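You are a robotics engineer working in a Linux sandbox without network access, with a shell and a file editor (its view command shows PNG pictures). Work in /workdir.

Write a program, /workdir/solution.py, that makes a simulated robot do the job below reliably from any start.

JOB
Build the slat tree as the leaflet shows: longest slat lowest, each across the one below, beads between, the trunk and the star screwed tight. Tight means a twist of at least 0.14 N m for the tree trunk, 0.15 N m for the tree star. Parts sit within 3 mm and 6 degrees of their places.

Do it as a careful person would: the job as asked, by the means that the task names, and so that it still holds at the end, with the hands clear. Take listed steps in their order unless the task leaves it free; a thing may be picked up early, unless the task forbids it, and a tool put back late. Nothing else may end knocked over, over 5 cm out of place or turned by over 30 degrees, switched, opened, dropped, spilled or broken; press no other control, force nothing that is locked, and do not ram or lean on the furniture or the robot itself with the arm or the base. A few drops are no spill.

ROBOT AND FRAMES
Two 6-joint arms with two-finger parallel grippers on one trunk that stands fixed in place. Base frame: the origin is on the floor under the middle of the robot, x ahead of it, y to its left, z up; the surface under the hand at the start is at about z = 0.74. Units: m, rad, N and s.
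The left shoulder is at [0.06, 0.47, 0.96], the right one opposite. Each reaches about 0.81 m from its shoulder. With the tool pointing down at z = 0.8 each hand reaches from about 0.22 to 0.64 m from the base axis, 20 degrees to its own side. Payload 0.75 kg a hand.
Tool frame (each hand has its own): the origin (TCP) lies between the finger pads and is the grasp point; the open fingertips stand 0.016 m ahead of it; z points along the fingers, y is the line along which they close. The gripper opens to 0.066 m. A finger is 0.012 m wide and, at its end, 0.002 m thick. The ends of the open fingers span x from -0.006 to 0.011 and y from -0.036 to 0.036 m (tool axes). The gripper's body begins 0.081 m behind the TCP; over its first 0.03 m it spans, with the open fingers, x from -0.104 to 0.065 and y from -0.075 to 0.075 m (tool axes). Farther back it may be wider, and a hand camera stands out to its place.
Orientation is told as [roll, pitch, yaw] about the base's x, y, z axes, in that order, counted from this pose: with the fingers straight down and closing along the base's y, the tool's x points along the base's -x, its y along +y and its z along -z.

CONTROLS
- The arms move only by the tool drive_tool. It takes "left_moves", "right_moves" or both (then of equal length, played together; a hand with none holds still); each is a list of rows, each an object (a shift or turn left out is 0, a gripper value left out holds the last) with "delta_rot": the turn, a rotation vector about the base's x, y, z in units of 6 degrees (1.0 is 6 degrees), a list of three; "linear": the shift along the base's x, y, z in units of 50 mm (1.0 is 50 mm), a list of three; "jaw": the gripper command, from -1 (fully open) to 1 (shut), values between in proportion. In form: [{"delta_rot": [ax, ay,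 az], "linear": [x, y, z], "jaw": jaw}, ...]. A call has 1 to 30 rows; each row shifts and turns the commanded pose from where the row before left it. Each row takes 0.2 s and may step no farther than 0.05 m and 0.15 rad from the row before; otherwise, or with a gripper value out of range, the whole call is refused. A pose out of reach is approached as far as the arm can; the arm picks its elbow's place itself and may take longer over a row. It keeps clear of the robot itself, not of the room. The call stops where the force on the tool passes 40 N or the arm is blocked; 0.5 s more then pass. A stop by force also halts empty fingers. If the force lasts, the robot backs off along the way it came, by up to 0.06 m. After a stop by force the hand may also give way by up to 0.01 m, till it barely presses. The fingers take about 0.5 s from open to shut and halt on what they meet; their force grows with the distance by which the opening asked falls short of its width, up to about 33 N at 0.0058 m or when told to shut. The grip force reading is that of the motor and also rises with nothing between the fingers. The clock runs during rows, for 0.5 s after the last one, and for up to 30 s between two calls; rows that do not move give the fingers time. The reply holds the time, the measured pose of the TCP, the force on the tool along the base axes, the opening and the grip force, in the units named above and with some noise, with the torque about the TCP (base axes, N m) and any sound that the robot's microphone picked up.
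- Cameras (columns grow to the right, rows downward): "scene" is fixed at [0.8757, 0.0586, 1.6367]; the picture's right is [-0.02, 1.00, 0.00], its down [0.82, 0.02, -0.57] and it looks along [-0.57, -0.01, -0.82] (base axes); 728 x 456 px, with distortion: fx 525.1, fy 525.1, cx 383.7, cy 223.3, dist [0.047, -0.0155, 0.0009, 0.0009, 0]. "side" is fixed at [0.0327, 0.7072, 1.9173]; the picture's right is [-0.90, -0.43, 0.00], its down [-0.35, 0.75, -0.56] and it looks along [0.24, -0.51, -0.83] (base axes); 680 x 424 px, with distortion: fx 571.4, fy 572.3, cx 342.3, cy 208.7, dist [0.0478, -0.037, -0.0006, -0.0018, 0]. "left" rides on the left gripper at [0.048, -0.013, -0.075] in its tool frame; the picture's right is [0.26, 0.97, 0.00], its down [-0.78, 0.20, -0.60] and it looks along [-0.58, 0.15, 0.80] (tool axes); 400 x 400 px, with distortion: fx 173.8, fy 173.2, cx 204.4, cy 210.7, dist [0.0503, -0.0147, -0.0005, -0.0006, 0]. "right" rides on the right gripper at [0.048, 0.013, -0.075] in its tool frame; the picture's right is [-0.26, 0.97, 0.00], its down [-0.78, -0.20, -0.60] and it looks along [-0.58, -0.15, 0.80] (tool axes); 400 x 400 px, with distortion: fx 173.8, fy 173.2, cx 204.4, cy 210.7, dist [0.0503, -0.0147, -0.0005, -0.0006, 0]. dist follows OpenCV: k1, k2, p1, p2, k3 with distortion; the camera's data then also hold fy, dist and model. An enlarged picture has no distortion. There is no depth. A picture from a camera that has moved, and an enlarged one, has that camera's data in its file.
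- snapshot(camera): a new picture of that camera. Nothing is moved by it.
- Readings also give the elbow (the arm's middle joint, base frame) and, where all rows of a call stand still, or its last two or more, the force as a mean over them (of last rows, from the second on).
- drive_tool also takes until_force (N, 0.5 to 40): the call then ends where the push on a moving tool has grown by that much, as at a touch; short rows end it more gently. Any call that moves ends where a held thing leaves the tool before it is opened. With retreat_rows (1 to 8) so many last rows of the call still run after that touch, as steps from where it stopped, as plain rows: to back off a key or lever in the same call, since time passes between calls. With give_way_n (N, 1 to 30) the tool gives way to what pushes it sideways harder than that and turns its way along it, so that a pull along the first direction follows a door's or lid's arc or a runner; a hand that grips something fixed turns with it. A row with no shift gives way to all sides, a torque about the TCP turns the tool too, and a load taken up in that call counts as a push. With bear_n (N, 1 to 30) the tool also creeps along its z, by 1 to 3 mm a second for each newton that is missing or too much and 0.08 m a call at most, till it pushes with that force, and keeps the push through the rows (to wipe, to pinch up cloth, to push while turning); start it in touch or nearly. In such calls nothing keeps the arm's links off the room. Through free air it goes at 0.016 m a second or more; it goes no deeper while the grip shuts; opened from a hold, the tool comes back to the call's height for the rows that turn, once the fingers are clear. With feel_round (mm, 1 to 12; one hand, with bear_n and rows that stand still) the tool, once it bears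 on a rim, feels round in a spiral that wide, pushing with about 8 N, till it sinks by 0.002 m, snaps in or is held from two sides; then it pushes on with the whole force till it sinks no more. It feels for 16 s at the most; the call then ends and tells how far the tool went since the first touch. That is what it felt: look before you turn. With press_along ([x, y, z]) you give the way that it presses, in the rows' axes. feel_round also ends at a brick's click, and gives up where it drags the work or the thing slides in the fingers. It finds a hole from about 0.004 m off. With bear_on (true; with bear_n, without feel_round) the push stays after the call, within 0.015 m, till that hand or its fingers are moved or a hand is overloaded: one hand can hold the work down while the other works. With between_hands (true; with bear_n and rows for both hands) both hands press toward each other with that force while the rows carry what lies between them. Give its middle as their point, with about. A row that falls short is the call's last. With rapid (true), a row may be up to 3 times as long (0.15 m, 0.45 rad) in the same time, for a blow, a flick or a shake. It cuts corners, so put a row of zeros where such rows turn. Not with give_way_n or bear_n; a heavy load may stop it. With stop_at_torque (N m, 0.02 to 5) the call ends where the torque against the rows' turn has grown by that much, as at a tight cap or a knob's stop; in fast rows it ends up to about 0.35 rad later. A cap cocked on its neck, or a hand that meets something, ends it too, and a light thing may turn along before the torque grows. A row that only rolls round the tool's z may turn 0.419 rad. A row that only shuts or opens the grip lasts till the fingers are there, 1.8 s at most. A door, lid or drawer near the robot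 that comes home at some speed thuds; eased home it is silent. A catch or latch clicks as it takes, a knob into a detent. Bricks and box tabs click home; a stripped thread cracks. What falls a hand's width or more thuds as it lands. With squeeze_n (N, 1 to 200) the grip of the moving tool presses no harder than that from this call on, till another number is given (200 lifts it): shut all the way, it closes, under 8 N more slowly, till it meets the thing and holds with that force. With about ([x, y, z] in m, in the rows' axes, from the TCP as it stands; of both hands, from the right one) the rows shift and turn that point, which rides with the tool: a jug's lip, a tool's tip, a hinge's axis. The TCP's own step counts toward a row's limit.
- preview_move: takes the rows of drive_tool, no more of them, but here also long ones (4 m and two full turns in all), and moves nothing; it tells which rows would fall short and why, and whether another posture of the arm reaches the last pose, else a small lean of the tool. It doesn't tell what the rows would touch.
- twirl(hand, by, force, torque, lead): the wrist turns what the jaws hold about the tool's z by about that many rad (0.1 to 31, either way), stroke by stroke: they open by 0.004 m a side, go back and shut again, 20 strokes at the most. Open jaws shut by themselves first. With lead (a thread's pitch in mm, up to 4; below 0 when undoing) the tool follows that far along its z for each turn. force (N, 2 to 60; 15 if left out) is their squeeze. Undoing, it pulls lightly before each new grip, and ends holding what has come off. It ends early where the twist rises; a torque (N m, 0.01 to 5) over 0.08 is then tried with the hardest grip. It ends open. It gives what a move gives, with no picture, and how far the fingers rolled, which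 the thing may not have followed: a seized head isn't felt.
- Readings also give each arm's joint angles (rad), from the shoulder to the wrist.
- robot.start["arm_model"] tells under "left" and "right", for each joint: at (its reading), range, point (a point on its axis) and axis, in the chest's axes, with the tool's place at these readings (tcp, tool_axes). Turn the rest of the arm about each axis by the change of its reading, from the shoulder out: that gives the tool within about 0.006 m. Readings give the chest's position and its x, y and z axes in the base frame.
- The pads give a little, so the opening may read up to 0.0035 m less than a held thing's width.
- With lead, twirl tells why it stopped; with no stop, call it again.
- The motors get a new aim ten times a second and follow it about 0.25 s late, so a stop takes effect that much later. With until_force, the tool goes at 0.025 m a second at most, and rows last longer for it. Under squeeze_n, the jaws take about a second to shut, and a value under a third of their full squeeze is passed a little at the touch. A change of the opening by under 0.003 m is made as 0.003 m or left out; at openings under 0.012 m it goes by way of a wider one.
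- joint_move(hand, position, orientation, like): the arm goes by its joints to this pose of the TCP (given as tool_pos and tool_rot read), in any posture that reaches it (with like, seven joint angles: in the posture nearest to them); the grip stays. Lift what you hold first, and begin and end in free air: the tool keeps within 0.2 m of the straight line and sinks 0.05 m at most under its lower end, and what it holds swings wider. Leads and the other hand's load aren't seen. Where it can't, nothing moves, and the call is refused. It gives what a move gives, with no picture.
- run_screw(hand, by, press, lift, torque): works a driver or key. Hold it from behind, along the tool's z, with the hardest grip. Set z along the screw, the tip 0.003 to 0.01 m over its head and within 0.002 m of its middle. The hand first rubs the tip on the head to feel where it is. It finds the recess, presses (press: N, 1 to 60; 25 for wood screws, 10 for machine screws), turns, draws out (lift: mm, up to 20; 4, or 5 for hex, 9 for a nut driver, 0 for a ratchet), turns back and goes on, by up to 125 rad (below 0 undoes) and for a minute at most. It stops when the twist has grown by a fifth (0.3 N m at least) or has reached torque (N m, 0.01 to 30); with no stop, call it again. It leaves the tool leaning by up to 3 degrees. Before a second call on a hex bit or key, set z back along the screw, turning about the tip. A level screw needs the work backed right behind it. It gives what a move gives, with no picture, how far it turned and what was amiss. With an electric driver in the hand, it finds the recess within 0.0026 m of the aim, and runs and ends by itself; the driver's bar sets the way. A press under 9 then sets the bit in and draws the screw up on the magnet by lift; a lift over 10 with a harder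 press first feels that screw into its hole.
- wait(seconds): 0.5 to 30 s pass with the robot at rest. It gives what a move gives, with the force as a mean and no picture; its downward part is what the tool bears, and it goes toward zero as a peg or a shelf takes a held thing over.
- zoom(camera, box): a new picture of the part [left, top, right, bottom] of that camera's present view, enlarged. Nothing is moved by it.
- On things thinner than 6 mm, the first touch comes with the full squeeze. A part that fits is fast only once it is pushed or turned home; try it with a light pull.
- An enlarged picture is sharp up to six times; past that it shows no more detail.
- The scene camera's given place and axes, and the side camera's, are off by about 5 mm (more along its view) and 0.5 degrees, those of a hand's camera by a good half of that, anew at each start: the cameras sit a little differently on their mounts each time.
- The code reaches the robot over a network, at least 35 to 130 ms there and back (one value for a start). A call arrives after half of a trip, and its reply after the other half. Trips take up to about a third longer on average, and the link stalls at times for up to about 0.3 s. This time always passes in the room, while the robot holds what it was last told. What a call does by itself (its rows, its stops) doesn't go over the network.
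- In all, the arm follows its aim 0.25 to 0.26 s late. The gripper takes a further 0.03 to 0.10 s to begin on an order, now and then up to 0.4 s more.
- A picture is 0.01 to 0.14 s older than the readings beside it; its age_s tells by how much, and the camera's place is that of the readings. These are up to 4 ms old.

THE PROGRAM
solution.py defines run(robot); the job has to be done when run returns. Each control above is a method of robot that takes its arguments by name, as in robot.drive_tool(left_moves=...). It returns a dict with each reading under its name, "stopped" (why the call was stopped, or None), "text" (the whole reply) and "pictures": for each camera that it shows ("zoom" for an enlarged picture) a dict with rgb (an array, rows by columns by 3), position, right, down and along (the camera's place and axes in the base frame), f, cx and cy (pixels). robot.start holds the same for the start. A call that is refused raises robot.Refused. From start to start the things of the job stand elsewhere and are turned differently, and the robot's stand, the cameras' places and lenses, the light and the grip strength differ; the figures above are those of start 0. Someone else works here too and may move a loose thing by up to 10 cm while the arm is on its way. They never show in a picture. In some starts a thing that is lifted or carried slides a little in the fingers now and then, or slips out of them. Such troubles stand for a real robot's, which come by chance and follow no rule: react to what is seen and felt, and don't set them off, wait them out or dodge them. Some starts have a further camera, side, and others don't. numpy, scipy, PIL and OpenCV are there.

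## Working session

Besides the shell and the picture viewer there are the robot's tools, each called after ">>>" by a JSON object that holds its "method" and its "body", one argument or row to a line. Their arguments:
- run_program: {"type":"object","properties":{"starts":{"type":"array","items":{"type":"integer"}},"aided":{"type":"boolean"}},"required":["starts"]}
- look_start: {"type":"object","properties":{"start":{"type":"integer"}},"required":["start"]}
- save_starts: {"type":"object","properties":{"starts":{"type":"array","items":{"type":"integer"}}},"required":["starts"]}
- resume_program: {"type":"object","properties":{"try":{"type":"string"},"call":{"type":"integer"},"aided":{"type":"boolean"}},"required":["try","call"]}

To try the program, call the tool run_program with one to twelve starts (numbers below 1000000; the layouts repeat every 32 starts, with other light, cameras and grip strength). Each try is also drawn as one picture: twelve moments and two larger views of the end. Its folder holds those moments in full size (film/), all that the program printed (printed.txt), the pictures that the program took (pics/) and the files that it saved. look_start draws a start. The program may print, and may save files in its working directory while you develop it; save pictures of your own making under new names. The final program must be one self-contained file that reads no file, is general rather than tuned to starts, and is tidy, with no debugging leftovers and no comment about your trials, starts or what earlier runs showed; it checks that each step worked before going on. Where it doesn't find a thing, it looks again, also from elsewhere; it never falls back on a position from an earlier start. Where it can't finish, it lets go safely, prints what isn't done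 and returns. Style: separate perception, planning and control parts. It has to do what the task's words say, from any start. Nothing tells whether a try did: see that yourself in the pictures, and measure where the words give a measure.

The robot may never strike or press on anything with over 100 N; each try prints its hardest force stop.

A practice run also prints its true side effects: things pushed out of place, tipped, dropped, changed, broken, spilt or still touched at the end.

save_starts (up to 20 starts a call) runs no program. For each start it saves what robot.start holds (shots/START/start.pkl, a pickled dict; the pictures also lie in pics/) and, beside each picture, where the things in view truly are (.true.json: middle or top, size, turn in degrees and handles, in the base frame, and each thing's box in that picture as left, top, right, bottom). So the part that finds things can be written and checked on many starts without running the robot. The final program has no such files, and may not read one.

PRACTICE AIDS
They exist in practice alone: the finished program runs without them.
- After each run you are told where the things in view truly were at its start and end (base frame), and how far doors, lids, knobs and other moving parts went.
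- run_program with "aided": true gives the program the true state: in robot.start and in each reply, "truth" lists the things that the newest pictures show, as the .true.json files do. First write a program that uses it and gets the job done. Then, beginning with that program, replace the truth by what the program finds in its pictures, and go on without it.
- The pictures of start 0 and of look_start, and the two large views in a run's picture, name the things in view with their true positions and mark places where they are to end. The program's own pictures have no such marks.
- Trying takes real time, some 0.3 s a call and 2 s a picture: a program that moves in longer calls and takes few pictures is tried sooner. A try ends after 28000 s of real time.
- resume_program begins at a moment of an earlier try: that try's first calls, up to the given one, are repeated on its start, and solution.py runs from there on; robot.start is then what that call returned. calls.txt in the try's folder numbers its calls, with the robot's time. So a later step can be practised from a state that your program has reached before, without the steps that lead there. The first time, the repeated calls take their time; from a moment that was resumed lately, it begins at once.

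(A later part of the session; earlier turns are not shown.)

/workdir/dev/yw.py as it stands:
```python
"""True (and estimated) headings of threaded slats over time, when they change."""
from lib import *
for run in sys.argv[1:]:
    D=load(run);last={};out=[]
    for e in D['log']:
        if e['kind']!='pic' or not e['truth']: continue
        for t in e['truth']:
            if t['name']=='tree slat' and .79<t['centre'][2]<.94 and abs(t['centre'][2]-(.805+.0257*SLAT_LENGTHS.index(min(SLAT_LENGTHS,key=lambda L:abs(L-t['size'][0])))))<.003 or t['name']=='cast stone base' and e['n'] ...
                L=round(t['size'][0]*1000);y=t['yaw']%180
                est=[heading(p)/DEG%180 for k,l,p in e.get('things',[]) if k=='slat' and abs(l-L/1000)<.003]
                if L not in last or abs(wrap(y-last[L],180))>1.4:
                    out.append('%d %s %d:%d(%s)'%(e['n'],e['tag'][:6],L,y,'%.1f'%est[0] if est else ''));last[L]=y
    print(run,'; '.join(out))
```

```bash
cd /workdir/dev; python hb.py 25.45 25.46 25.49 25.50 25.51 25.52 25.53 25.54 25.56 25.58 25.60 | cut -c1-420; cat hb.py | head -20;  python yw.py 25.51 25.50 | cut -c1-600
```

```text
25.45
792 hold_down [348. -45. 759.] -83.0 0 star (array([348., -45., 977.]), 16.0) L tip [-25.5  84.9  36.9] F [1.5, -0.6, 3.4] [5.4, 9.8, 4.5]
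793 hold_down [348. -45. 759.] -83.0 0 star (array([348., -45., 977.]), 16.0) L tip [-25.7  85.   36.7] F [1.5, -0.6, 3.4] [5.4, 9.8, 4.5]
799 hold_down [348. -45. 758.] -83.0 0 star (array([348., -45., 977.]), 16.0) L tip [-4.5 29.9  7.4] F [-1.9, 2.7, 17.5] [3.8, 6.8, 1.1]
800 hold_down [348. -45. 758.] -83.0 0 star (array([348., -45., 977.]), 16.0) L tip [-4.4 29.8  7.4] F [-1.9, 2.7, 17.5] [3.8, 6.8, 1.1]
805 regrip [347. -49. 758.] -88.0 0 star (array([347., -49., 977.]), 91.0) L tip [-3.2 32.3  8. ] F [-0.7, 0.6, 15.3] [-0.5, -1.3, -2.4]
807 regrip [347. -49. 758.] -88.0 0 star (array([347., -49., 977.]), 91.0) L tip [-3.1 32.2  8. ] F [-0.7, 0.4, 15.4] [-1.1, -1.3, -2.1]
814 regrip [348. -49. 758.] -87.0 0 star (array([348., -49., 976.]), -83.0) L tip [-3.7 32.1  8. ] F [-0.3, 0.7, 15.3] [-1.6, -2.4, -1.7]
816 regrip [348. -49. 758.] -87.0 0 star (array([348., -49., 976.]), -83.0) L tip [-3.8 31.9  8.2] F [-0.4, 0.3, 15.4] [-2.9, -2.2, -2.5]
822 regrip [349. -49. 758.] -87.0 0 star (array([349., -48., 976.]), 96.0) L tip [-4.7 31.8  8.2] F [-0.2, -0.5, 15.2] [-2.5, -4.6, -2.5]
824 regrip [349. -49. 758.] -87.0 0 star (array([349., -48., 976.]), 96.0) L tip [-4.7 31.8  8.2] F [-0.5, 0.1, 14.4] [2.6, 4.4, 0.0]
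830 regrip [349. -48. 758.] -87.0 0 star (array([349., -48., 975.]), -83.0) L tip [-4.6 30.8  8.2] F [0.3, 0.2, 15.0] [0.9, 1.6, 0.2]
832 regrip [349. -48. 758.] -87.0 0 star (array([349., -48., 975.]), -83.0) L tip [-4.6 30.8  8.2] F [-0.1, 0.7, 14.5] [5.1, 5.3, 1.2]
838 regrip [349. -49. 758.] -88.0 0 star (array([349., -49., 975.]), 96.0) L tip [-4.6 31.8  8.2] F [0.4, 0.0, 16.9] [-3.5, -6.6, -3.9]
840 regrip [349. -49. 758.] -88.0 0 star (array([349., -49., 975.]), 96.0) L tip [-4.6 31.8  8.2] F [0.4, -0.2, 15.5] [3.4, 4.3, -0.7]
846 regrip [349. -49. 758.] -88.0 0 star (array([349., -49., 974.]), -84.0) L tip [-4.5 31.8  8.2] F [-0.5, 0.1, 15.1] [-4.0, -5.6, -2.8]
848 regrip [349. -49. 758.] -88.0 0 star (array([349., -49., 974.]), -84.0) L tip [-4.5 31.8  8.2] F [-0.7, 0.7, 14.7] [8.4, 12.5, 2.3]
854 regrip [348. -51. 758.] -90.0 0 star (array([348., -50., 974.]), 96.0) L tip [-3.5 33.9  8.2] F [0.3, 0.5, 14.6] [3.4, 3.5, -0.6]
856 regrip [348. -51. 758.] -90.0 0 star (array([348., -50., 974.]), 96.0) L tip [-3.5 33.9  8.2] F [-0.7, 0.3, 16.3] [8.9, 12.6, 2.4]
876 check_slats [348. -52. 758.] -92.0 0 star (array([348., -52., 973.]), -23.0) L tip [-180.7  261.   260.7] F [1.3, -0.9, -3.8] [3.5, 5.6, 1.6]
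25.46
1143 hold_down [339. -45. 758.] 12.0 0 star (array([339., -46., 978.]), 15.0) L tip [-17.9  86.7  37.4] F [-1.2, 0.4, 2.3] [5.7, 6.5, 4.7]
1144 hold_down [339. -45. 758.] 12.0 0 star (array([339., -46., 978.]), 15.0) L tip [-17.9  86.8  37.3] F [-1.2, 0.4, 2.3] [5.7, 6.5, 4.7]
1150 hold_down [339. -45. 758.] 12.0 0 star (array([338., -46., 978.]), 15.0) L tip [-4.  29.7  8.2] F [-2.4, 3.3, 18.1] [2.3, 1.3, 2.5]
1151 hold_down [339. -45. 758.] 12.0 0 star (array([338., -46., 978.]), 15.0) L tip [-4.  29.6  8.1] F [-2.4, 3.3, 18.1] [2.3, 1.3, 2.5]
1156 regrip [338. -49. 758.] 7.0 0 star (array([338., -49., 977.]), 97.0) L tip [-2.2 33.5  7.3] F [-1.2, 1.2, 18.5] [-1.6, -1.8, -1.5]
1158 regrip [338. -49. 758.] 7.0 0 star (array([338., -49., 977.]), 97.0) L tip [-1.8 33.3  7.3] F [-1.4, -0.2, 15.9] [2.8, 3.0, 1.1]
1165 regrip [338. -49. 758.] 7.0 0 star (array([338., -49., 976.]), -78.0) L tip [-1.2 33.   7.3] F [-2.1, 0.7, 16.9] [-4.2, -6.3, -4.2]
1167 regrip [338. -49. 758.] 7.0 0 star (array([338., -49., 976.]), -78.0) L tip [-1.1 33.1  7.1] F [0.0, 0.5, 15.2] [-2.1, -2.7, -1.3]
1174 regrip [338. -49. 758.] 7.0 0 star (array([338., -49., 976.]), 102.0) L tip [-0.8 33.1  7.1] F [0.0, 0.3, 15.4] [-4.9, -6.3, -2.7]
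1176 regrip [338. -49. 758.] 7.0 0 star (array([338., -49., 976.]), 102.0) L tip [-0.7 33.1  7.1] F [-0.8, 0.1, 14.8] [-2.2, -4.7, 0.1]
1182 regrip [338. -49. 758.] 7.0 0 star (array([338., -49., 975.]), -78.0) L tip [-0.6 33.2  7.1] F [0.0, 0.1, 14.7] [-1.6, -2.3, -1.2]
1184 regrip [338. -49. 758.] 7.0 0 star (array([338., -49., 975.]), -78.0) L tip [-0.6 33.2  7.1] F [-1.6, 0.4, 15.8] [-6.7, -9.6, -3.1]
1190 regrip [338. -49. 758.] 8.0 0 star (array([338., -49., 975.]), 102.0) L tip [-0.5 33.2  7.1] F [0.0, 0.3, 16.2] [-4.3, -5.4, -2.3]
1192 regrip [338. -49. 758.] 8.0 0 star (array([338., -49., 975.]), 102.0) L tip [-0.5 33.2  7.1] F [0.2, 0.5, 16.0] [-3.2, -4.2, -1.6]
1199 regrip [339. -49. 758.] 8.0 0 star (array([339., -49., 974.]), -78.0) L tip [-1.7 33.3  7.2] F [-0.1, 0.7, 16.0] [-4.3, -5.1, -1.6]
1201 regrip [339. -49. 758.] 8.0 0 star (array([339., -49., 974.]), -78.0) L tip [-1.7 33.3  7.2] F [-1.0, 0.1, 16.0] [-4.3, -5.2, -1.1]
1207 regrip [339. -48. 758.] 8.0 0 star (array([339., -48., 974.]), 103.0) L tip [-1.7 32.3  7.2] F [-0.7, -0.4, 16.0] [-5.9, -8.9, -2.4]
1209 regrip [339. -48. 758.] 8.0 0 star (array([339., -48., 974.]), 103.0) L tip [-1.7 32.3  7.2] F [-0.7, -0.5, 16.3] [-0.8, -1.2, 0.4]
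1228 check_slats [340. -48. 758.] 8.0 0 star (array([340., -48., 973.]), -26.0) L tip [-125.1  325.2  261.9] F [0.9, -0.5, -2.3] [3.1, 6.8, 2.8]
25.49
840 hold_down [342. -46. 759.] 132.0 0 star (array([342., -47., 977.]), 15.0) L tip [-13.9  88.8  36. ] F [1.8, -1.4, 3.0] [0.8, 1.7, 3.7]
841 hold_down [342. -46. 759.] 132.0 0 star (array([342., -47., 977.]), 15.0) L tip [-14.2  88.9  36. ] F [1.8, -1.4, 3.0] [0.8, 1.7, 3.7]
847 hold_down [342. -46. 758.] 132.0 0 star (array([342., -46., 977.]), 15.0) L tip [ 0.5 31.9  7.7] F [-2.6, 1.4, 17.9] [2.0, 2.0, 3.7]
848 hold_down [342. -46. 758.] 132.0 0 star (array([342., -46., 977.]), 15.0) L tip [ 0.5 31.8  7.7] F [-2.6, 1.4, 17.9] [2.0, 2.0, 3.7]
853 regrip [341. -49. 758.] 128.0 0 star (array([341., -49., 977.]), 91.0) L tip [ 1.8 35.   7. ] F [-1.3, 0.2, 14.5] [-2.5, -3.5, -2.0]
855 regrip [341. -49. 758.] 128.0 0 star (array([341., -49., 977.]), 91.0) L tip [ 2.  34.8  7. ] F [-0.8, 0.1, 16.2] [-4.0, -3.4, -4.3]
861 regrip [341. -50. 758.] 127.0 0 star (array([341., -50., 976.]), -84.0) L tip [ 2.3 35.9  6.9] F [-0.4, -0.6, 15.4] [-3.4, -5.8, -2.5]
863 regrip [341. -50. 758.] 127.0 0 star (array([341., -50., 976.]), -84.0) L tip [ 2.4 35.9  6.9] F [-0.2, 0.2, 13.9] [-1.2, -1.2, -3.6]
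869 regrip [341. -50. 758.] 127.0 0 star (array([341., -50., 976.]), 96.0) L tip [ 2.7 36.   6.9] F [-1.5, 0.3, 14.6] [-2.0, -2.7, -1.9]
871 regrip [341. -50. 758.] 127.0 0 star (array([341., -50., 976.]), 96.0) L tip [ 2.7 36.   6.9] F [-0.5, -0.9, 14.7] [-2.0, -3.3, -3.4]
877 regrip [341. -50. 758.] 127.0 0 star (array([341., -50., 975.]), -84.0) L tip [ 2.8 36.   6.9] F [0.1, -0.4, 15.4] [-4.4, -8.4, -3.7]
879 regrip [341. -50. 758.] 127.0 0 star (array([341., -50., 975.]), -84.0) L tip [ 2.9 36.1  6.9] F [-0.6, -0.1, 15.1] [-0.3, 0.3, -3.1]
885 regrip [341. -49. 758.] 127.0 0 star (array([341., -49., 975.]), 96.0) L tip [ 2.9 35.1  6.9] F [-0.9, -0.3, 14.2] [0.0, 0.9, 0.1]
887 regrip [341. -49. 758.] 127.0 0 star (array([341., -49., 975.]), 96.0) L tip [ 2.9 35.1  6.9] F [-0.2, 0.4, 14.9] [-4.3, -5.3, -3.2]
894 regrip [342. -49. 758.] 128.0 0 star (array([342., -49., 974.]), -84.0) L tip [ 2.1 35.2  7. ] F [-0.7, -0.9, 15.5] [-5.4, -6.9, -3.4]
896 regrip [342. -49. 758.] 128.0 0 star (array([342., -49., 974.]), -84.0) L tip [ 2.2 35.2  7. ] F [0.0, 0.0, 15.1] [-5.0, -7.4, -4.4]
902 regrip [342. -49. 758.] 128.0 0 star (array([342., -49., 974.]), 96.0) L tip [ 2.2 35.3  7. ] F [0.0, 0.0, 15.8] [-5.8, -6.2, -3.6]
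904 regrip [342. -49. 758.] 128.0 0 star (array([342., -49., 974.]), 96.0) L tip [ 2.2 35.2  7. ] F [0.1, -0.5, 15.4] [-0.9, -2.7, 1.1]
923 check_slats [343. -49. 758.] 127.0 0 star (array([343., -49., 973.]), -26.0) L tip [-127.4  325.9  261.2] F [1.0, -1.6, -1.8] [6.1, 4.9, 4.5]
25.50
982 hold_down [316. -36. 759.] -143.0 0 star (array([316., -37., 977.]), -165.0) L tip [-10.6  95.2  36. ] F [1.3, 0.1, 2.9] [5.7, 10.1, 6.0]
983 hold_down [316. -36. 759.] -143.0 0 star (array([316., -37., 977.]), -165.0) L tip [-10.7  95.4  35.8] F [1.3, 0.1, 2.9] [5.7, 10.1, 6.0]
989 hold_down [316. -37. 759.] -143.0 0 star (array([316., -37., 977.]), -165.0) L tip [-2.1 33.   7.4] F [-0.9, 0.8, 16.6] [4.7, 6.4, 2.8]
990 hold_down [316. -37. 759.] -143.0 0 star (array([316., -37., 977.]), -165.0) L tip [-2.  33.   7.4] F [-0.9, 0.8, 16.6] [4.7, 6.4, 2.8]
995 regrip [315. -40. 758.] -148.0 0 star (array([315., -40., 977.]), -85.0) L tip [ 0.7 34.8  7.5] F [-0.5, 1.4, 15.9] [1.7, 2.3, 0.6]
997 regrip [315. -40. 758.] -148.0 0 star (array([315., -40., 977.]), -85.0) L tip [ 0.8 34.7  7.5] F [-1.3, 0.2, 15.0] [1.1, 2.6, -2.0]
1004 regrip [315. -40. 758.] -148.0 0 star (array([315., -40., 976.]), 101.0) L tip [ 1.2 34.8  7.6] F [-0.8, -0.7, 15.9] [4.4, 6.9, 2.6]
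1006 regrip [315. -40. 758.] -148.0 0 star (array([315., -40., 976.]), 101.0) L tip [ 1.3 34.9  7.6] F [-0.1, 0.1, 15.4] [-2.3, -2.4, -4.0]
1012 regrip [315. -40. 758.] -148.0 0 star (array([315., -40., 976.]), -79.0) L tip [ 1.5 34.9  7.6] F [-0.1, 0.6, 14.9] [4.6, 7.7, 2.9]
1014 regrip [315. -40. 758.] -148.0 0 star (array([315., -40., 976.]), -79.0) L tip [ 1.5 34.9  7.6] F [-0.8, 0.8, 14.8] [0.6, -0.3, -1.9]
1021 regrip [315. -40. 758.] -148.0 0 star (array([315., -40., 975.]), 101.0) L tip [ 1.7 35.   7.6] F [-0.5, 0.5, 15.6] [3.9, 6.7, 2.7]
1023 regrip [315. -40. 758.] -148.0 0 star (array([315., -40., 975.]), 101.0) L tip [ 1.7 35.   7.6] F [0.1, 0.6, 16.3] [-3.8, -5.4, -3.1]
1029 regrip [315. -40. 758.] -148.0 0 star (array([315., -40., 975.]), -79.0) L tip [ 1.9 34.8  7.6] F [-0.9, -0.5, 15.4] [-2.1, -2.7, -1.9]
1031 regrip [315. -40. 758.] -148.0 0 star (array([315., -40., 975.]), -79.0) L tip [ 1.9 34.8  7.6] F [-0.7, -0.4, 14.6] [-4.7, -8.9, -4.8]
1038 regrip [315. -40. 758.] -148.0 0 star (array([315., -40., 974.]), 101.0) L tip [ 1.9 34.8  7.6] F [-0.1, 0.5, 14.5] [0.8, 0.7, 1.0]
1040 regrip [315. -40. 758.] -148.0 0 star (array([315., -40., 974.]), 101.0) L tip [ 1.9 34.8  7.6] F [-0.3, 0.7, 15.3] [-6.2, -10.0, -3.9]
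1046 regrip [315. -39. 758.] -148.0 0 star (array([315., -39., 974.]), -79.0) L tip [ 2.  34.   7.6] F [-0.9, 0.7, 15.3] [3.4, 7.0, 2.9]
1048 regrip [315. -39. 758.] -148.0 0 star (array([315., -39., 974.]), -79.0) L tip [ 2.  34.   7.6] F [-0.3, -0.6, 15.0] [-6.6, -11.2, -3.8]
25.51
892 hold_down [333. -53. 758.] -58.0 0 star (array([333., -53., 976.]), 100.0) L tip [ 2.8 92.8 34.9] F [-4.9, 4.2, 4.2] [0.2, 0.1, 2.5]
893 hold_down [333. -53. 758.] -58.0 0 star (array([333., -53., 976.]), 100.0) L tip [ 3.  92.8 35. ] F [-4.9, 4.2, 4.2] [0.2, 0.1, 2.5]
899 hold_down [333. -53. 758.] -58.0 0 star (array([333., -53., 976.]), 100.0) L tip [ 8.3 36.4  8.4] F [-2.3, 0.3, 17.8] [-0.9, 0.5, 0.5]
900 hold_down [333. -53. 758.] -58.0 0 star (array([333., -53., 976.]), 100.0) L tip [ 8.3 36.4  8.4] F [-2.3, 0.3, 17.8] [-0.9, 0.5, 0.5]
903 screw_star [333. -53. 758.] -58.0 0 star (array([333., -53., 976.]), 100.0) L tip [ 9.4 37.2  7.7] F [-1.8, 0.6, 16.6] [-6.7, -10.7, -4.4]
905 screw_star [333. -53. 758.] -58.0 0 star (array([333., -53., 976.]), 100.0) L tip [ 9.5 37.1  7.7] F [-0.9, 0.2, 16.5] [7.1, 10.7, 2.1]
915 regrip [333. -54. 758.] -58.0 0 star (array([333., -54., 975.]), -80.0) L tip [ 9.8 37.7  7.8] F [-0.5, -0.1, 16.1] [1.7, 4.2, -0.4]
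917 regrip [333. -54. 758.] -58.0 0 star (array([333., -54., 975.]), -80.0) L tip [ 9.8 37.7  7.8] F [0.1, 1.0, 16.0] [6.8, 12.5, 1.5]
923 regrip [333. -54. 758.] -59.0 0 star (array([333., -54., 975.]), 101.0) L tip [ 9.9 37.7  7.8] F [-0.6, -0.1, 14.5] [1.4, 1.4, -1.3]
925 regrip [333. -54. 758.] -59.0 0 star (array([333., -54., 975.]), 101.0) L tip [10.  37.7  7.8] F [-0.6, 0.2, 14.9] [3.6, 6.6, -1.3]
931 regrip [333. -55. 758.] -60.0 0 star (array([333., -55., 974.]), -80.0) L tip [10.1 38.6  7.7] F [-1.1, -0.3, 15.6] [-0.1, -0.6, -3.2]
933 regrip [333. -55. 758.] -60.0 0 star (array([333., -55., 974.]), -80.0) L tip [10.1 38.6  7.7] F [0.3, -0.5, 16.0] [2.7, 4.6, -0.8]
939 regrip [332. -56. 758.] -61.0 0 star (array([332., -56., 974.]), 100.0) L tip [11.1 39.6  7.7] F [-0.4, 0.5, 15.8] [-1.7, -2.2, -2.9]
941 regrip [332. -56. 758.] -61.0 0 star (array([332., -56., 974.]), 100.0) L tip [11.2 39.6  7.7] F [-0.5, 0.6, 16.6] [7.6, 12.4, 2.3]
960 check_slats [331. -56. 758.] -62.0 0 star (array([331., -56., 973.]), -39.0) L tip [-166.1  261.   259.9] F [1.2, -1.4, -1.6] [3.5, 5.6, 2.3]
25.52
1025 hold_down [334. -39. 758.] 29.0 0 star (array([334., -39., 977.]), 15.0) L tip [-10.8  87.5  38.8] F [1.7, -0.8, 2.8] [3.6, 6.6, 8.1]
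1026 hold_down [334. -39. 758.] 29.0 0 star (array([334., -39., 977.]), 15.0) L tip [-10.8  87.7  38.7] F [1.7, -0.8, 2.8] [3.6, 6.6, 8.1]
1032 hold_down [334. -39. 758.] 29.0 0 star (array([334., -39., 977.]), 15.0) L tip [ 3.7 30.6  8.9] F [-1.8, 3.4, 19.4] [2.4, 3.8, 5.9]
1033 hold_down [334. -39. 758.] 29.0 0 star (array([334., -39., 977.]), 15.0) L tip [ 3.7 30.6  8.9] F [-1.8, 3.4, 19.4] [2.4, 3.8, 5.9]
1038 regrip [334. -39. 758.] 29.0 0 star (array([334., -39., 977.]), 95.0) L tip [ 5.5 30.1  8.2] F [-1.4, 0.6, 17.9] [-2.3, -4.1, -3.7]
1040 regrip [334. -39. 758.] 29.0 0 star (array([334., -39., 977.]), 95.0) L tip [ 5.8 30.   8.1] F [-0.3, 0.9, 17.7] [3.8, 6.2, -0.8]
1046 regrip [334. -39. 758.] 29.0 0 star (array([334., -39., 976.]), -79.0) L tip [ 6.3 29.9  8.1] F [0.0, 0.4, 16.4] [3.8, 4.8, 1.1]
1048 regrip [334. -39. 758.] 29.0 0 star (array([334., -39., 976.]), -79.0) L tip [ 6.3 29.9  8.1] F [-0.5, 0.8, 17.8] [-1.0, -2.2, -3.5]
1055 regrip [334. -39. 758.] 29.0 0 star (array([334., -39., 976.]), 101.0) L tip [ 6.5 29.9  8. ] F [-0.2, 1.3, 16.1] [-5.7, -8.0, -4.5]
1057 regrip [334. -39. 758.] 29.0 0 star (array([334., -39., 976.]), 101.0) L tip [ 6.6 29.7  8.1] F [0.1, 0.1, 16.9] [-3.6, -5.3, -4.2]
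1063 regrip [334. -39. 758.] 29.0 0 star (array([334., -39., 975.]), -80.0) L tip [ 6.7 29.7  8.1] F [-0.7, 0.4, 16.4] [-3.4, -4.5, -3.4]
1065 regrip [334. -39. 758.] 29.0 0 star (array([334., -39., 975.]), -80.0) L tip [ 6.7 29.7  8.1] F [-0.7, -1.0, 16.6] [-1.7, -2.2, -3.1]
1071 regrip [334. -39. 758.] 29.0 0 star (array([334., -39., 975.]), 101.0) L tip [ 6.8 29.8  8.1] F [-0.6, 0.0, 17.3] [-4.9, -6.1, -5.4]
1073 regrip [334. -39. 758.] 29.0 0 star (array([334., -39., 975.]), 101.0) L tip [ 6.8 29.8  8.1] F [-0.6, -0.3, 16.5] [-3.2, -3.6, -5.0]
1079 regrip [334. -39. 758.] 29.0 0 star (array([334., -39., 974.]), -79.0) L tip [ 6.8 29.9  8.1] F [0.3, -0.3, 16.3] [-0.2, 0.0, -1.2]
1081 regrip [334. -39. 758.] 29.0 0 star (array([334., -39., 974.]), -79.0) L tip [ 6.9 29.9  8.1] F [0.8, -0.4, 16.2] [-4.7, -6.3, -4.2]
1088 regrip [335. -39. 758.] 29.0 0 star (array([335., -39., 974.]), 100.0) L tip [ 5.9 29.9  8.1] F [-0.3, -0.9, 17.1] [-5.7, -9.1, -3.4]
1090 regrip [335. -39. 758.] 29.0 0 star (array([335., -39., 974.]), 100.0) L tip [ 5.9 29.9  8.1] F [-0.5, 0.0, 15.9] [-5.7, -5.9, -3.6]
1109 check_slats [335. -39. 758.] 28.0 0 star (array([335., -39., 973.]), -25.0) L tip [-120.7  316.6  261.3] F [2.0, -0.2, -3.9] [2.4, 6.3, 2.0]
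25.53
750 hold_down [332. -42. 758.] 44.0 0 star (array([332., -42., 977.]), -164.0) L tip [-7.4 91.1 36.8] F [1.8, -0.9, 3.1] [5.8, 6.5, 6.9]
751 hold_down [332. -42. 758.] 44.0 0 star (array([332., -42., 977.]), -164.0) L tip [-7.5 91.  36.5] F [1.8, -0.9, 3.1] [5.8, 6.5, 6.9]
757 hold_down [332. -42. 758.] 44.0 0 star (array([332., -42., 977.]), -164.0) L tip [ 5.4 33.6  8.1] F [-2.5, 1.3, 18.9] [2.9, 4.6, 3.8]
758 hold_down [332. -42. 758.] 44.0 0 star (array([332., -42., 977.]), -164.0) L tip [ 5.4 33.5  8.1] F [-2.5, 1.3, 18.9] [2.9, 4.6, 3.8]
763 regrip [330. -45. 758.] 40.0 0 star (array([330., -45., 977.]), -87.0) L tip [ 8.9 35.2  7.8] F [-0.9, 0.5, 16.5] [0.9, 2.6, 0.9]
765 regrip [330. -45. 758.] 40.0 0 star (array([330., -45., 977.]), -87.0) L tip [ 9.1 35.1  7.8] F [-1.4, -0.5, 16.3] [4.1, 6.4, 1.3]
771 regrip [330. -45. 758.] 40.0 0 star (array([330., -45., 976.]), 100.0) L tip [ 9.6 35.2  7.7] F [-0.2, 1.0, 16.3] [2.5, 2.4, 0.8]
773 regrip [330. -45. 758.] 40.0 0 star (array([330., -45., 976.]), 100.0) L tip [ 9.7 35.2  7.7] F [0.1, 0.4, 15.6] [3.0, 4.3, -2.4]
779 regrip [330. -45. 758.] 40.0 0 star (array([330., -45., 976.]), -81.0) L tip [ 9.9 35.3  7.6] F [0.2, -0.4, 16.3] [1.0, 1.5, 1.0]
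781 regrip [330. -45. 758.] 40.0 0 star (array([330., -45., 976.]), -81.0) L tip [ 9.9 35.3  7.6] F [-1.2, -0.2, 16.6] [5.5, 8.9, 1.0]
787 regrip [330. -45. 758.] 40.0 0 star (array([330., -45., 975.]), 99.0) L tip [10.1 35.4  7.6] F [0.4, 0.3, 16.2] [1.9, 1.8, 1.3]
789 regrip [330. -45. 758.] 40.0 0 star (array([330., -45., 975.]), 99.0) L tip [10.2 35.4  7.6] F [0.1, -0.4, 16.3] [1.8, 0.8, -3.4]
795 regrip [330. -45. 758.] 39.0 0 star (array([330., -45., 975.]), -80.0) L tip [10.  35.2  7.5] F [0.1, -0.3, 16.1] [1.4, 1.9, 0.9]
797 regrip [330. -45. 758.] 39.0 0 star (array([330., -45., 975.]), -80.0) L tip [10.  35.2  7.5] F [-0.9, -0.4, 16.4] [7.8, 12.2, 2.6]
804 regrip [330. -45. 758.] 39.0 0 star (array([330., -45., 974.]), 99.0) L tip [10.1 35.2  7.5] F [-0.6, -0.3, 15.7] [1.5, 2.8, 0.1]
806 regrip [330. -45. 758.] 39.0 0 star (array([330., -45., 974.]), 99.0) L tip [10.1 35.2  7.5] F [-0.1, -0.1, 16.4] [1.9, 4.5, -0.9]
812 regrip [330. -45. 758.] 39.0 0 star (array([330., -45., 974.]), -81.0) L tip [10.2 35.3  7.5] F [0.8, 0.0, 15.2] [0.3, 1.1, 2.0]
814 regrip [330. -45. 758.] 39.0 0 star (array([330., -45., 974.]), -81.0) L tip [10.2 35.3  7.5] F [-0.1, 0.6, 15.7] [10.2, 13.5, 2.7]
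833 check_slats [330. -45. 758.] 38.0 0 star (array([330., -45., 973.]), 149.0) L tip [-162.6  253.9  261. ] F [0.7, -2.0, -2.1] [3.8, 5.8, 3.2]
25.54
850 hold_down [322. -33. 759.] 114.0 0 star (array([322., -34., 977.]), 15.0) L tip [-19.5  87.6  37.1] F [1.8, -1.2, 2.2] [5.7, 7.7, 5.2]
851 hold_down [322. -33. 759.] 114.0 0 star (array([322., -34., 977.]), 15.0) L tip [-19.5  87.6  36.9] F [1.8, -1.2, 2.2] [5.7, 7.7, 5.2]
857 hold_down [322. -33. 758.] 114.0 0 star (array([322., -34., 977.]), 15.0) L tip [-6.8 30.8  8.4] F [-0.6, 0.9, 18.1] [3.6, 6.2, 2.8]
858 hold_down [322. -33. 758.] 114.0 0 star (array([322., -34., 977.]), 15.0) L tip [-6.7 30.8  8.3] F [-0.6, 0.9, 18.1] [3.6, 6.2, 2.8]
863 regrip [322. -35. 758.] 112.0 0 star (array([322., -35., 977.]), 93.0) L tip [-5.3 32.7  7.4] F [-1.1, 0.2, 17.0] [-2.4, -3.6, -2.1]
865 regrip [322. -35. 758.] 112.0 0 star (array([322., -35., 977.]), 93.0) L tip [-5.  32.6  7.4] F [-1.0, 0.3, 18.2] [-6.2, -13.0, -5.0]
872 regrip [323. -35. 758.] 113.0 0 star (array([323., -35., 976.]), -80.0) L tip [-5.4 32.8  7.5] F [-1.3, -0.7, 15.2] [5.1, 7.7, 3.4]
874 regrip [323. -35. 758.] 113.0 0 star (array([323., -35., 976.]), -80.0) L tip [-5.3 32.8  7.5] F [-1.1, -0.7, 17.8] [-7.7, -11.2, -4.4]
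880 regrip [323. -34. 758.] 113.0 0 star (array([323., -34., 976.]), 99.0) L tip [-5.2 31.8  7.4] F [-0.6, -1.0, 16.9] [0.9, 4.0, 1.0]
882 regrip [323. -34. 758.] 113.0 0 star (array([323., -34., 976.]), 99.0) L tip [-5.2 31.8  7.4] F [0.9, -0.6, 14.8] [-5.3, -7.5, -2.3]
888 regrip [324. -34. 758.] 113.0 0 star (array([324., -34., 975.]), -80.0) L tip [-6.  31.9  7.4] F [0.0, -0.9, 17.5] [-3.3, -6.4, -2.7]
890 regrip [324. -34. 758.] 113.0 0 star (array([324., -34., 975.]), -80.0) L tip [-6.  31.9  7.4] F [0.0, -0.8, 14.2] [-7.6, -11.6, -3.3]
896 regrip [325. -34. 758.] 114.0 0 star (array([325., -33., 975.]), 100.0) L tip [-6.9 31.9  7.4] F [0.0, 0.0, 16.4] [-4.1, -8.0, -3.5]
898 regrip [325. -34. 758.] 114.0 0 star (array([325., -33., 975.]), 100.0) L tip [-6.9 31.8  7.4] F [-0.2, -0.2, 17.4] [0.7, 2.4, 2.7]
905 regrip [325. -33. 758.] 114.0 0 star (array([325., -33., 974.]), -80.0) L tip [-6.9 30.9  7.4] F [-0.6, 0.0, 16.5] [-3.5, -7.3, -2.9]
907 regrip [325. -33. 758.] 114.0 0 star (array([325., -33., 974.]), -80.0) L tip [-6.9 30.9  7.4] F [-0.4, -0.1, 15.0] [-2.0, -3.8, 0.5]
913 regrip [325. -33. 758.] 115.0 0 star (array([326., -33., 974.]), 100.0) L tip [-6.9 30.9  7.4] F [0.4, 0.5, 16.2] [2.4, 4.0, 0.8]
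915 regrip [325. -33. 758.] 115.0 0 star (array([326., -33., 974.]), 100.0) L tip [-6.9 30.9  7.4] F [0.0, 0.5, 16.0] [2.0, 1.6, 1.8]
934 check_slats [327. -33. 758.] 115.0 0 star (array([327., -33., 973.]), -6.0) L tip [ 25.8 483.9 250.5] F [2.6, -0.8, -1.8] [4.3, 5.7, 2.0]
25.56
896 hold_down [330. -46. 758.] -31.0 0 star (array([330., -47., 978.]), 15.0) L tip [-2.  88.9 35.5] F [1.5, 0.5, 2.6] [4.5, 7.0, 4.1]
897 hold_down [330. -46. 758.] -31.0 0 star (array([330., -47., 978.]), 15.0) L tip [-2.2 89.  35.4] F [1.5, 0.5, 2.6] [4.5, 7.0, 4.1]
903 hold_down [330. -46. 758.] -31.0 0 star (array([330., -47., 978.]), 15.0) L tip [ 9.  29.9  7.4] F [-3.0, 3.1, 20.5] [2.2, 3.2, 3.6]
904 hold_down [330. -46. 758.] -31.0 0 star (array([330., -47., 978.]), 15.0) L tip [ 9.  29.9  7.4] F [-3.0, 3.1, 20.5] [2.2, 3.2, 3.6]
909 regrip [328. -49. 758.] -35.0 0 star (array([328., -49., 977.]), 96.0) L tip [10.7 32.5  7.2] F [-0.8, 1.5, 17.9] [0.1, 0.4, -1.0]
911 regrip [328. -49. 758.] -35.0 0 star (array([328., -49., 977.]), 96.0) L tip [10.9 32.4  7.2] F [-1.1, 1.1, 17.9] [-3.7, -3.8, -3.3]
918 regrip [329. -49. 758.] -35.0 0 star (array([329., -49., 976.]), -78.0) L tip [10.4 32.4  7.1] F [-0.2, 0.0, 16.6] [-0.4, -1.8, -0.8]
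920 regrip [329. -49. 758.] -35.0 0 star (array([329., -49., 976.]), -78.0) L tip [10.4 32.4  7.1] F [-0.2, 0.0, 17.6] [-3.1, -5.6, -1.6]
927 regrip [329. -49. 758.] -35.0 0 star (array([329., -49., 976.]), 102.0) L tip [11.  32.5  7.3] F [-0.2, -0.2, 16.4] [-6.4, -9.8, -3.5]
929 regrip [329. -49. 758.] -35.0 0 star (array([329., -49., 976.]), 102.0) L tip [11.  32.5  7.3] F [1.3, -0.1, 17.3] [-5.5, -7.9, -2.6]
935 regrip [329. -49. 758.] -35.0 0 star (array([329., -48., 975.]), -78.0) L tip [11.1 32.5  7.3] F [-0.2, 0.1, 16.7] [-2.3, -4.6, 0.0]
937 regrip [329. -49. 758.] -35.0 0 star (array([329., -48., 975.]), -78.0) L tip [11.2 32.5  7.3] F [-0.6, 0.2, 18.0] [-6.7, -8.9, -1.9]
943 regrip [329. -48. 758.] -35.0 0 star (array([329., -48., 975.]), 102.0) L tip [11.3 31.6  7.3] F [-0.6, -1.0, 17.9] [-5.4, -8.5, -2.4]
945 regrip [329. -48. 758.] -35.0 0 star (array([329., -48., 975.]), 102.0) L tip [11.3 31.6  7.3] F [1.0, -0.1, 17.4] [-6.3, -8.4, -2.6]
952 regrip [330. -48. 758.] -35.0 0 star (array([330., -48., 974.]), -78.0) L tip [10.4 31.6  7.3] F [0.1, 0.4, 17.1] [-5.1, -8.1, -1.6]
954 regrip [330. -48. 758.] -35.0 0 star (array([330., -48., 974.]), -78.0) L tip [10.4 31.6  7.3] F [-0.6, 0.3, 16.7] [-3.4, -4.2, -1.4]
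960 regrip [330. -47. 758.] -34.0 0 star (array([330., -47., 974.]), 102.0) L tip [10.5 30.6  7.3] F [1.2, 0.2, 16.9] [-3.0, -4.9, -0.4]
962 regrip [330. -47. 758.] -34.0 0 star (array([330., -47., 974.]), 102.0) L tip [10.4 30.6  7.3] F [0.1, -1.4, 17.6] [1.6, 1.4, 1.7]
981 check_slats [331. -47. 758.] -35.0 0 star (array([331., -47., 973.]), -32.0) L tip [-162.1  256.1  260.4] F [1.5, -0.4, -2.4] [3.7, 4.9, 3.5]
25.58
786 hold_down [359. -62. 758.] 96.0 0 star (array([359., -62., 977.]), 15.0) L tip [-30.6  88.4  36.2] F [0.9, -1.0, 2.8] [4.9, 5.5, 4.8]
787 hold_down [359. -62. 758.] 96.0 0 star (array([359., -62., 977.]), 15.0) L tip [-30.8  88.7  35.9] F [0.9, -1.0, 2.8] [4.9, 5.5, 4.8]
793 hold_down [359. -62. 758.] 96.0 0 star (array([359., -62., 977.]), 15.0) L tip [-6.7 31.   7. ] F [-0.1, -0.6, 13.9] [2.2, 2.7, 2.9]
794 hold_down [359. -62. 758.] 96.0 0 star (array([359., -62., 977.]), 15.0) L tip [-6.6 31.   7. ] F [-0.1, -0.6, 13.9] [2.2, 2.7, 2.9]
799 regrip [358. -65. 758.] 92.0 0 star (array([358., -65., 977.]), 94.0) L tip [-6.4 32.9  8. ] F [-0.6, 1.6, 14.6] [1.8, 2.1, 0.2]
801 regrip [358. -65. 758.] 92.0 0 star (array([358., -65., 977.]), 94.0) L tip [-6.3 32.7  8. ] F [0.0, 0.8, 15.6] [-6.0, -8.3, -2.9]
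808 regrip [359. -65. 758.] 93.0 0 star (array([359., -65., 976.]), -81.0) L tip [-6.9 32.6  7.9] F [-0.7, 0.3, 15.4] [0.7, -0.1, 0.2]
810 regrip [359. -65. 758.] 93.0 0 star (array([359., -65., 976.]), -81.0) L tip [-6.9 32.7  7.8] F [-1.1, 0.7, 13.8] [-3.7, -5.4, -1.4]
816 regrip [359. -65. 758.] 93.0 0 star (array([359., -64., 976.]), 99.0) L tip [-6.8 32.7  7.8] F [-0.8, 0.0, 14.8] [-5.6, -9.1, -2.0]
818 regrip [359. -65. 758.] 93.0 0 star (array([359., -64., 976.]), 99.0) L tip [-6.8 32.7  7.8] F [0.0, -0.2, 14.2] [-7.3, -9.4, -3.7]
825 regrip [360. -64. 758.] 94.0 0 star (array([360., -64., 975.]), -81.0) L tip [-7.7 31.7  7.9] F [0.0, 0.5, 13.3] [-5.4, -8.0, -2.8]
827 regrip [360. -64. 758.] 94.0 0 star (array([360., -64., 975.]), -81.0) L tip [-7.7 31.6  7.9] F [0.5, -0.2, 13.7] [-2.5, -4.1, -0.5]
833 regrip [360. -64. 758.] 94.0 0 star (array([360., -64., 975.]), 99.0) L tip [-7.7 31.6  7.9] F [-0.4, 0.5, 14.6] [-4.0, -4.9, -0.6]
835 regrip [360. -64. 758.] 94.0 0 star (array([360., -64., 975.]), 99.0) L tip [-7.7 31.6  7.9] F [0.4, 0.2, 15.4] [-7.0, -9.1, -3.2]
841 regrip [361. -64. 758.] 95.0 0 star (array([361., -63., 974.]), -81.0) L tip [-8.6 31.6  7.9] F [-1.4, -0.7, 13.8] [-4.9, -6.8, -2.1]
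843 regrip [361. -64. 758.] 95.0 0 star (array([361., -63., 974.]), -81.0) L tip [-8.6 31.6  7.9] F [0.2, 0.2, 15.3] [-6.7, -8.9, -2.4]
849 regrip [362. -63. 758.] 95.0 0 star (array([362., -63., 974.]), 99.0) L tip [-9.6 30.7  7.9] F [0.4, 0.5, 14.2] [-5.0, -8.5, -2.6]
851 regrip [362. -63. 758.] 95.0 0 star (array([362., -63., 974.]), 99.0) L tip [-9.6 30.7  7.9] F [-0.7, 0.2, 14.4] [-7.4, -9.4, -3.2]
871 check_slats [362. -63. 758.] 94.0 0 star (array([362., -63., 973.]), -17.0) L tip [-146.4  342.8  261.5] F [0.1, -0.5, -3.2] [3.5, 6.9, 3.1]
25.60
765 hold_down [349. -65. 758.] -15.0 0 star (array([349., -65., 977.]), 16.0) L tip [-13.6  91.9  35.2] F [0.6, 0.7, 2.4] [2.7, 4.4, 8.9]
766 hold_down [349. -65. 758.] -15.0 0 star (array([349., -65., 977.]), 16.0) L tip [-13.7  92.2  35.1] F [0.6, 0.7, 2.4] [2.7, 4.4, 8.9]
772 hold_down [349. -65. 758.] -15.0 0 star (array([349., -65., 977.]), 16.0) L tip [ 0.  32.7  7.2] F [-2.2, 2.1, 17.4] [1.6, 2.3, 6.4]
773 hold_down [349. -65. 758.] -15.0 0 star (array([349., -65., 977.]), 16.0) L tip [ 0.1 32.7  7.2] F [-2.2, 2.1, 17.4] [1.6, 2.3, 6.4]
778 regrip [348. -66. 758.] -17.0 0 star (array([348., -66., 976.]), 91.0) L tip [ 1.1 31.8  8. ] F [-0.9, 0.4, 16.5] [-4.0, -5.5, -4.6]
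780 regrip [348. -66. 758.] -17.0 0 star (array([348., -66., 976.]), 91.0) L tip [ 1.2 31.8  8. ] F [-0.6, 0.4, 15.7] [-1.0, -0.6, 1.2]
787 regrip [348. -66. 758.] -17.0 0 star (array([348., -66., 976.]), -82.0) L tip [ 1.7 31.8  7.8] F [-0.7, 0.4, 16.3] [-1.8, -2.4, 0.7]
789 regrip [348. -66. 758.] -17.0 0 star (array([348., -66., 976.]), -82.0) L tip [ 1.6 31.8  7.7] F [-0.7, 0.5, 14.9] [1.3, 2.0, 1.8]
795 regrip [348. -66. 758.] -17.0 0 star (array([348., -66., 976.]), 98.0) L tip [ 2.  31.9  7.7] F [0.0, -0.4, 15.9] [-5.7, -8.0, -2.1]
797 regrip [348. -66. 758.] -17.0 0 star (array([348., -66., 976.]), 98.0) L tip [ 2.  31.9  7.7] F [-0.5, -0.8, 16.0] [-0.3, -0.9, 1.8]
803 regrip [348. -65. 758.] -17.0 0 star (array([348., -65., 975.]), -82.0) L tip [ 2.1 31.   7.7] F [0.7, -0.1, 15.5] [-5.8, -9.7, -2.8]
805 regrip [348. -65. 758.] -17.0 0 star (array([348., -65., 975.]), -82.0) L tip [ 2.2 31.   7.8] F [-0.6, 0.7, 15.4] [-1.7, -1.2, 0.9]
811 regrip [348. -65. 758.] -17.0 0 star (array([348., -65., 975.]), 98.0) L tip [ 2.2 31.   7.8] F [0.2, 0.3, 16.4] [-3.3, -5.5, -0.2]
813 regrip [348. -65. 758.] -17.0 0 star (array([348., -65., 975.]), 98.0) L tip [ 2.2 31.   7.8] F [-0.1, -0.1, 15.6] [1.1, 2.1, 1.7]
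819 regrip [348. -65. 758.] -17.0 0 star (array([348., -65., 974.]), -82.0) L tip [ 2.3 31.   7.8] F [0.3, 1.2, 14.8] [-5.9, -9.3, -3.5]
821 regrip [348. -65. 758.] -17.0 0 star (array([348., -65., 974.]), -82.0) L tip [ 2.3 31.   7.8] F [-1.0, 0.4, 15.2] [-0.9, -2.3, 0.8]
827 regrip [348. -65. 758.] -17.0 0 star (array([348., -64., 974.]), 98.0) L tip [ 2.3 31.1  7.8] F [0.6, 0.1, 15.3] [-2.4, -3.7, -0.4]
829 regrip [348. -65. 758.] -17.0 0 star (array([348., -64., 974.]), 98.0) L tip [ 2.3 31.1  7.8] F [-0.1, 0.2, 15.7] [0.2, -1.0, 1.8]
847 check_slats [349. -64. 758.] -17.0 0 star (array([349., -64., 973.]), -7.0) L tip [  4.6 515.  251.3] F [2.1, 0.0, -3.4] [4.4, 4.4, 2.6]
from lib import *
np.set_printoptions(precision=1)
for run in sys.argv[1:]:
    D=load(run);n0=[e['n'] for e in D['log'] if e['tag']=='hold_down'];n0=[n for a,n in zip([0]+n0,n0) if n-a>30][-1];last=None;print(run)
    for e in D['log']:
        if e['n']<n0: continue
        if e['kind']=='move': last=e['r']
        elif e['truth'] and 'tools' in e and e['cam']=='right' or e['tag']=='hold_down' and e['kind']=='pic' and 'tools' in e:
            T={t['name']:t for t in e['truth']};b=T.get('cast stone base');s=T.get('tree star')
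            if b: print(e['n'],e['tag'],np.array(b['centre'])*1000,b['yaw'],b['tilt'],'star',s and (np.array(s['centre'])*1000,s['yaw']),'L tip',(carry(e['tools'][0][0],(.008,0,.016))-b['centre'])*1000,'F',last['left_contact_force'],last['right_contact_force'])
25.51 254 pick 94:132(); 292 add_la 190:142(141.5); 436 add_la 165:51(51.1); 517 add_la 140:141(140.7); 633 add_la 115:53(53.1); 720 add_la 90:142(142.8); 795 add_la 65:53(52.8); 849 regrip 94:130(); 849 regrip 190:140(140.8); 857 regrip 94:124(); 857 regrip 190:134(134.7); 857 regrip 165:44(44.0); 857 regrip 140:135(135.1); 857 regrip 115:46(46.9); 857 regrip 90:135(135.8); 857 regrip 65:47(47.6); 866 regrip 94:122(); 866 regrip 190:132(132.1); 866 regrip 165:41(41.4); 866 regrip 140:132(132.5); 866 regrip 115:44(44.2); 866 regrip 90:133(133.1); 866 regrip 65:45(44.9); 931 regrip 94:120(); 93
25.50 258 wrench 94:37(); 312 add_la 190:140(140.6); 445 add_la 190:142(141.6); 445 add_la 165:50(50.2); 658 add_la 165:48(50.0); 658 add_la 140:141(141.1); 716 square 165:53(53.6); 757 add_la 115:51(50.6); 839 add_la 90:140(141.1); 940 add_la 65:54(53.2); 995 regrip 94:32(); 995 regrip 190:137(137.5); 995 regrip 165:49(48.2); 995 regrip 140:137(137.5); 995 regrip 115:46(46.6); 995 regrip 90:136(136.0); 995 regrip 65:50(49.5); 1065 locate 165:47(); 1065 locate 90:134(); 1065 locate 65:47()
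```

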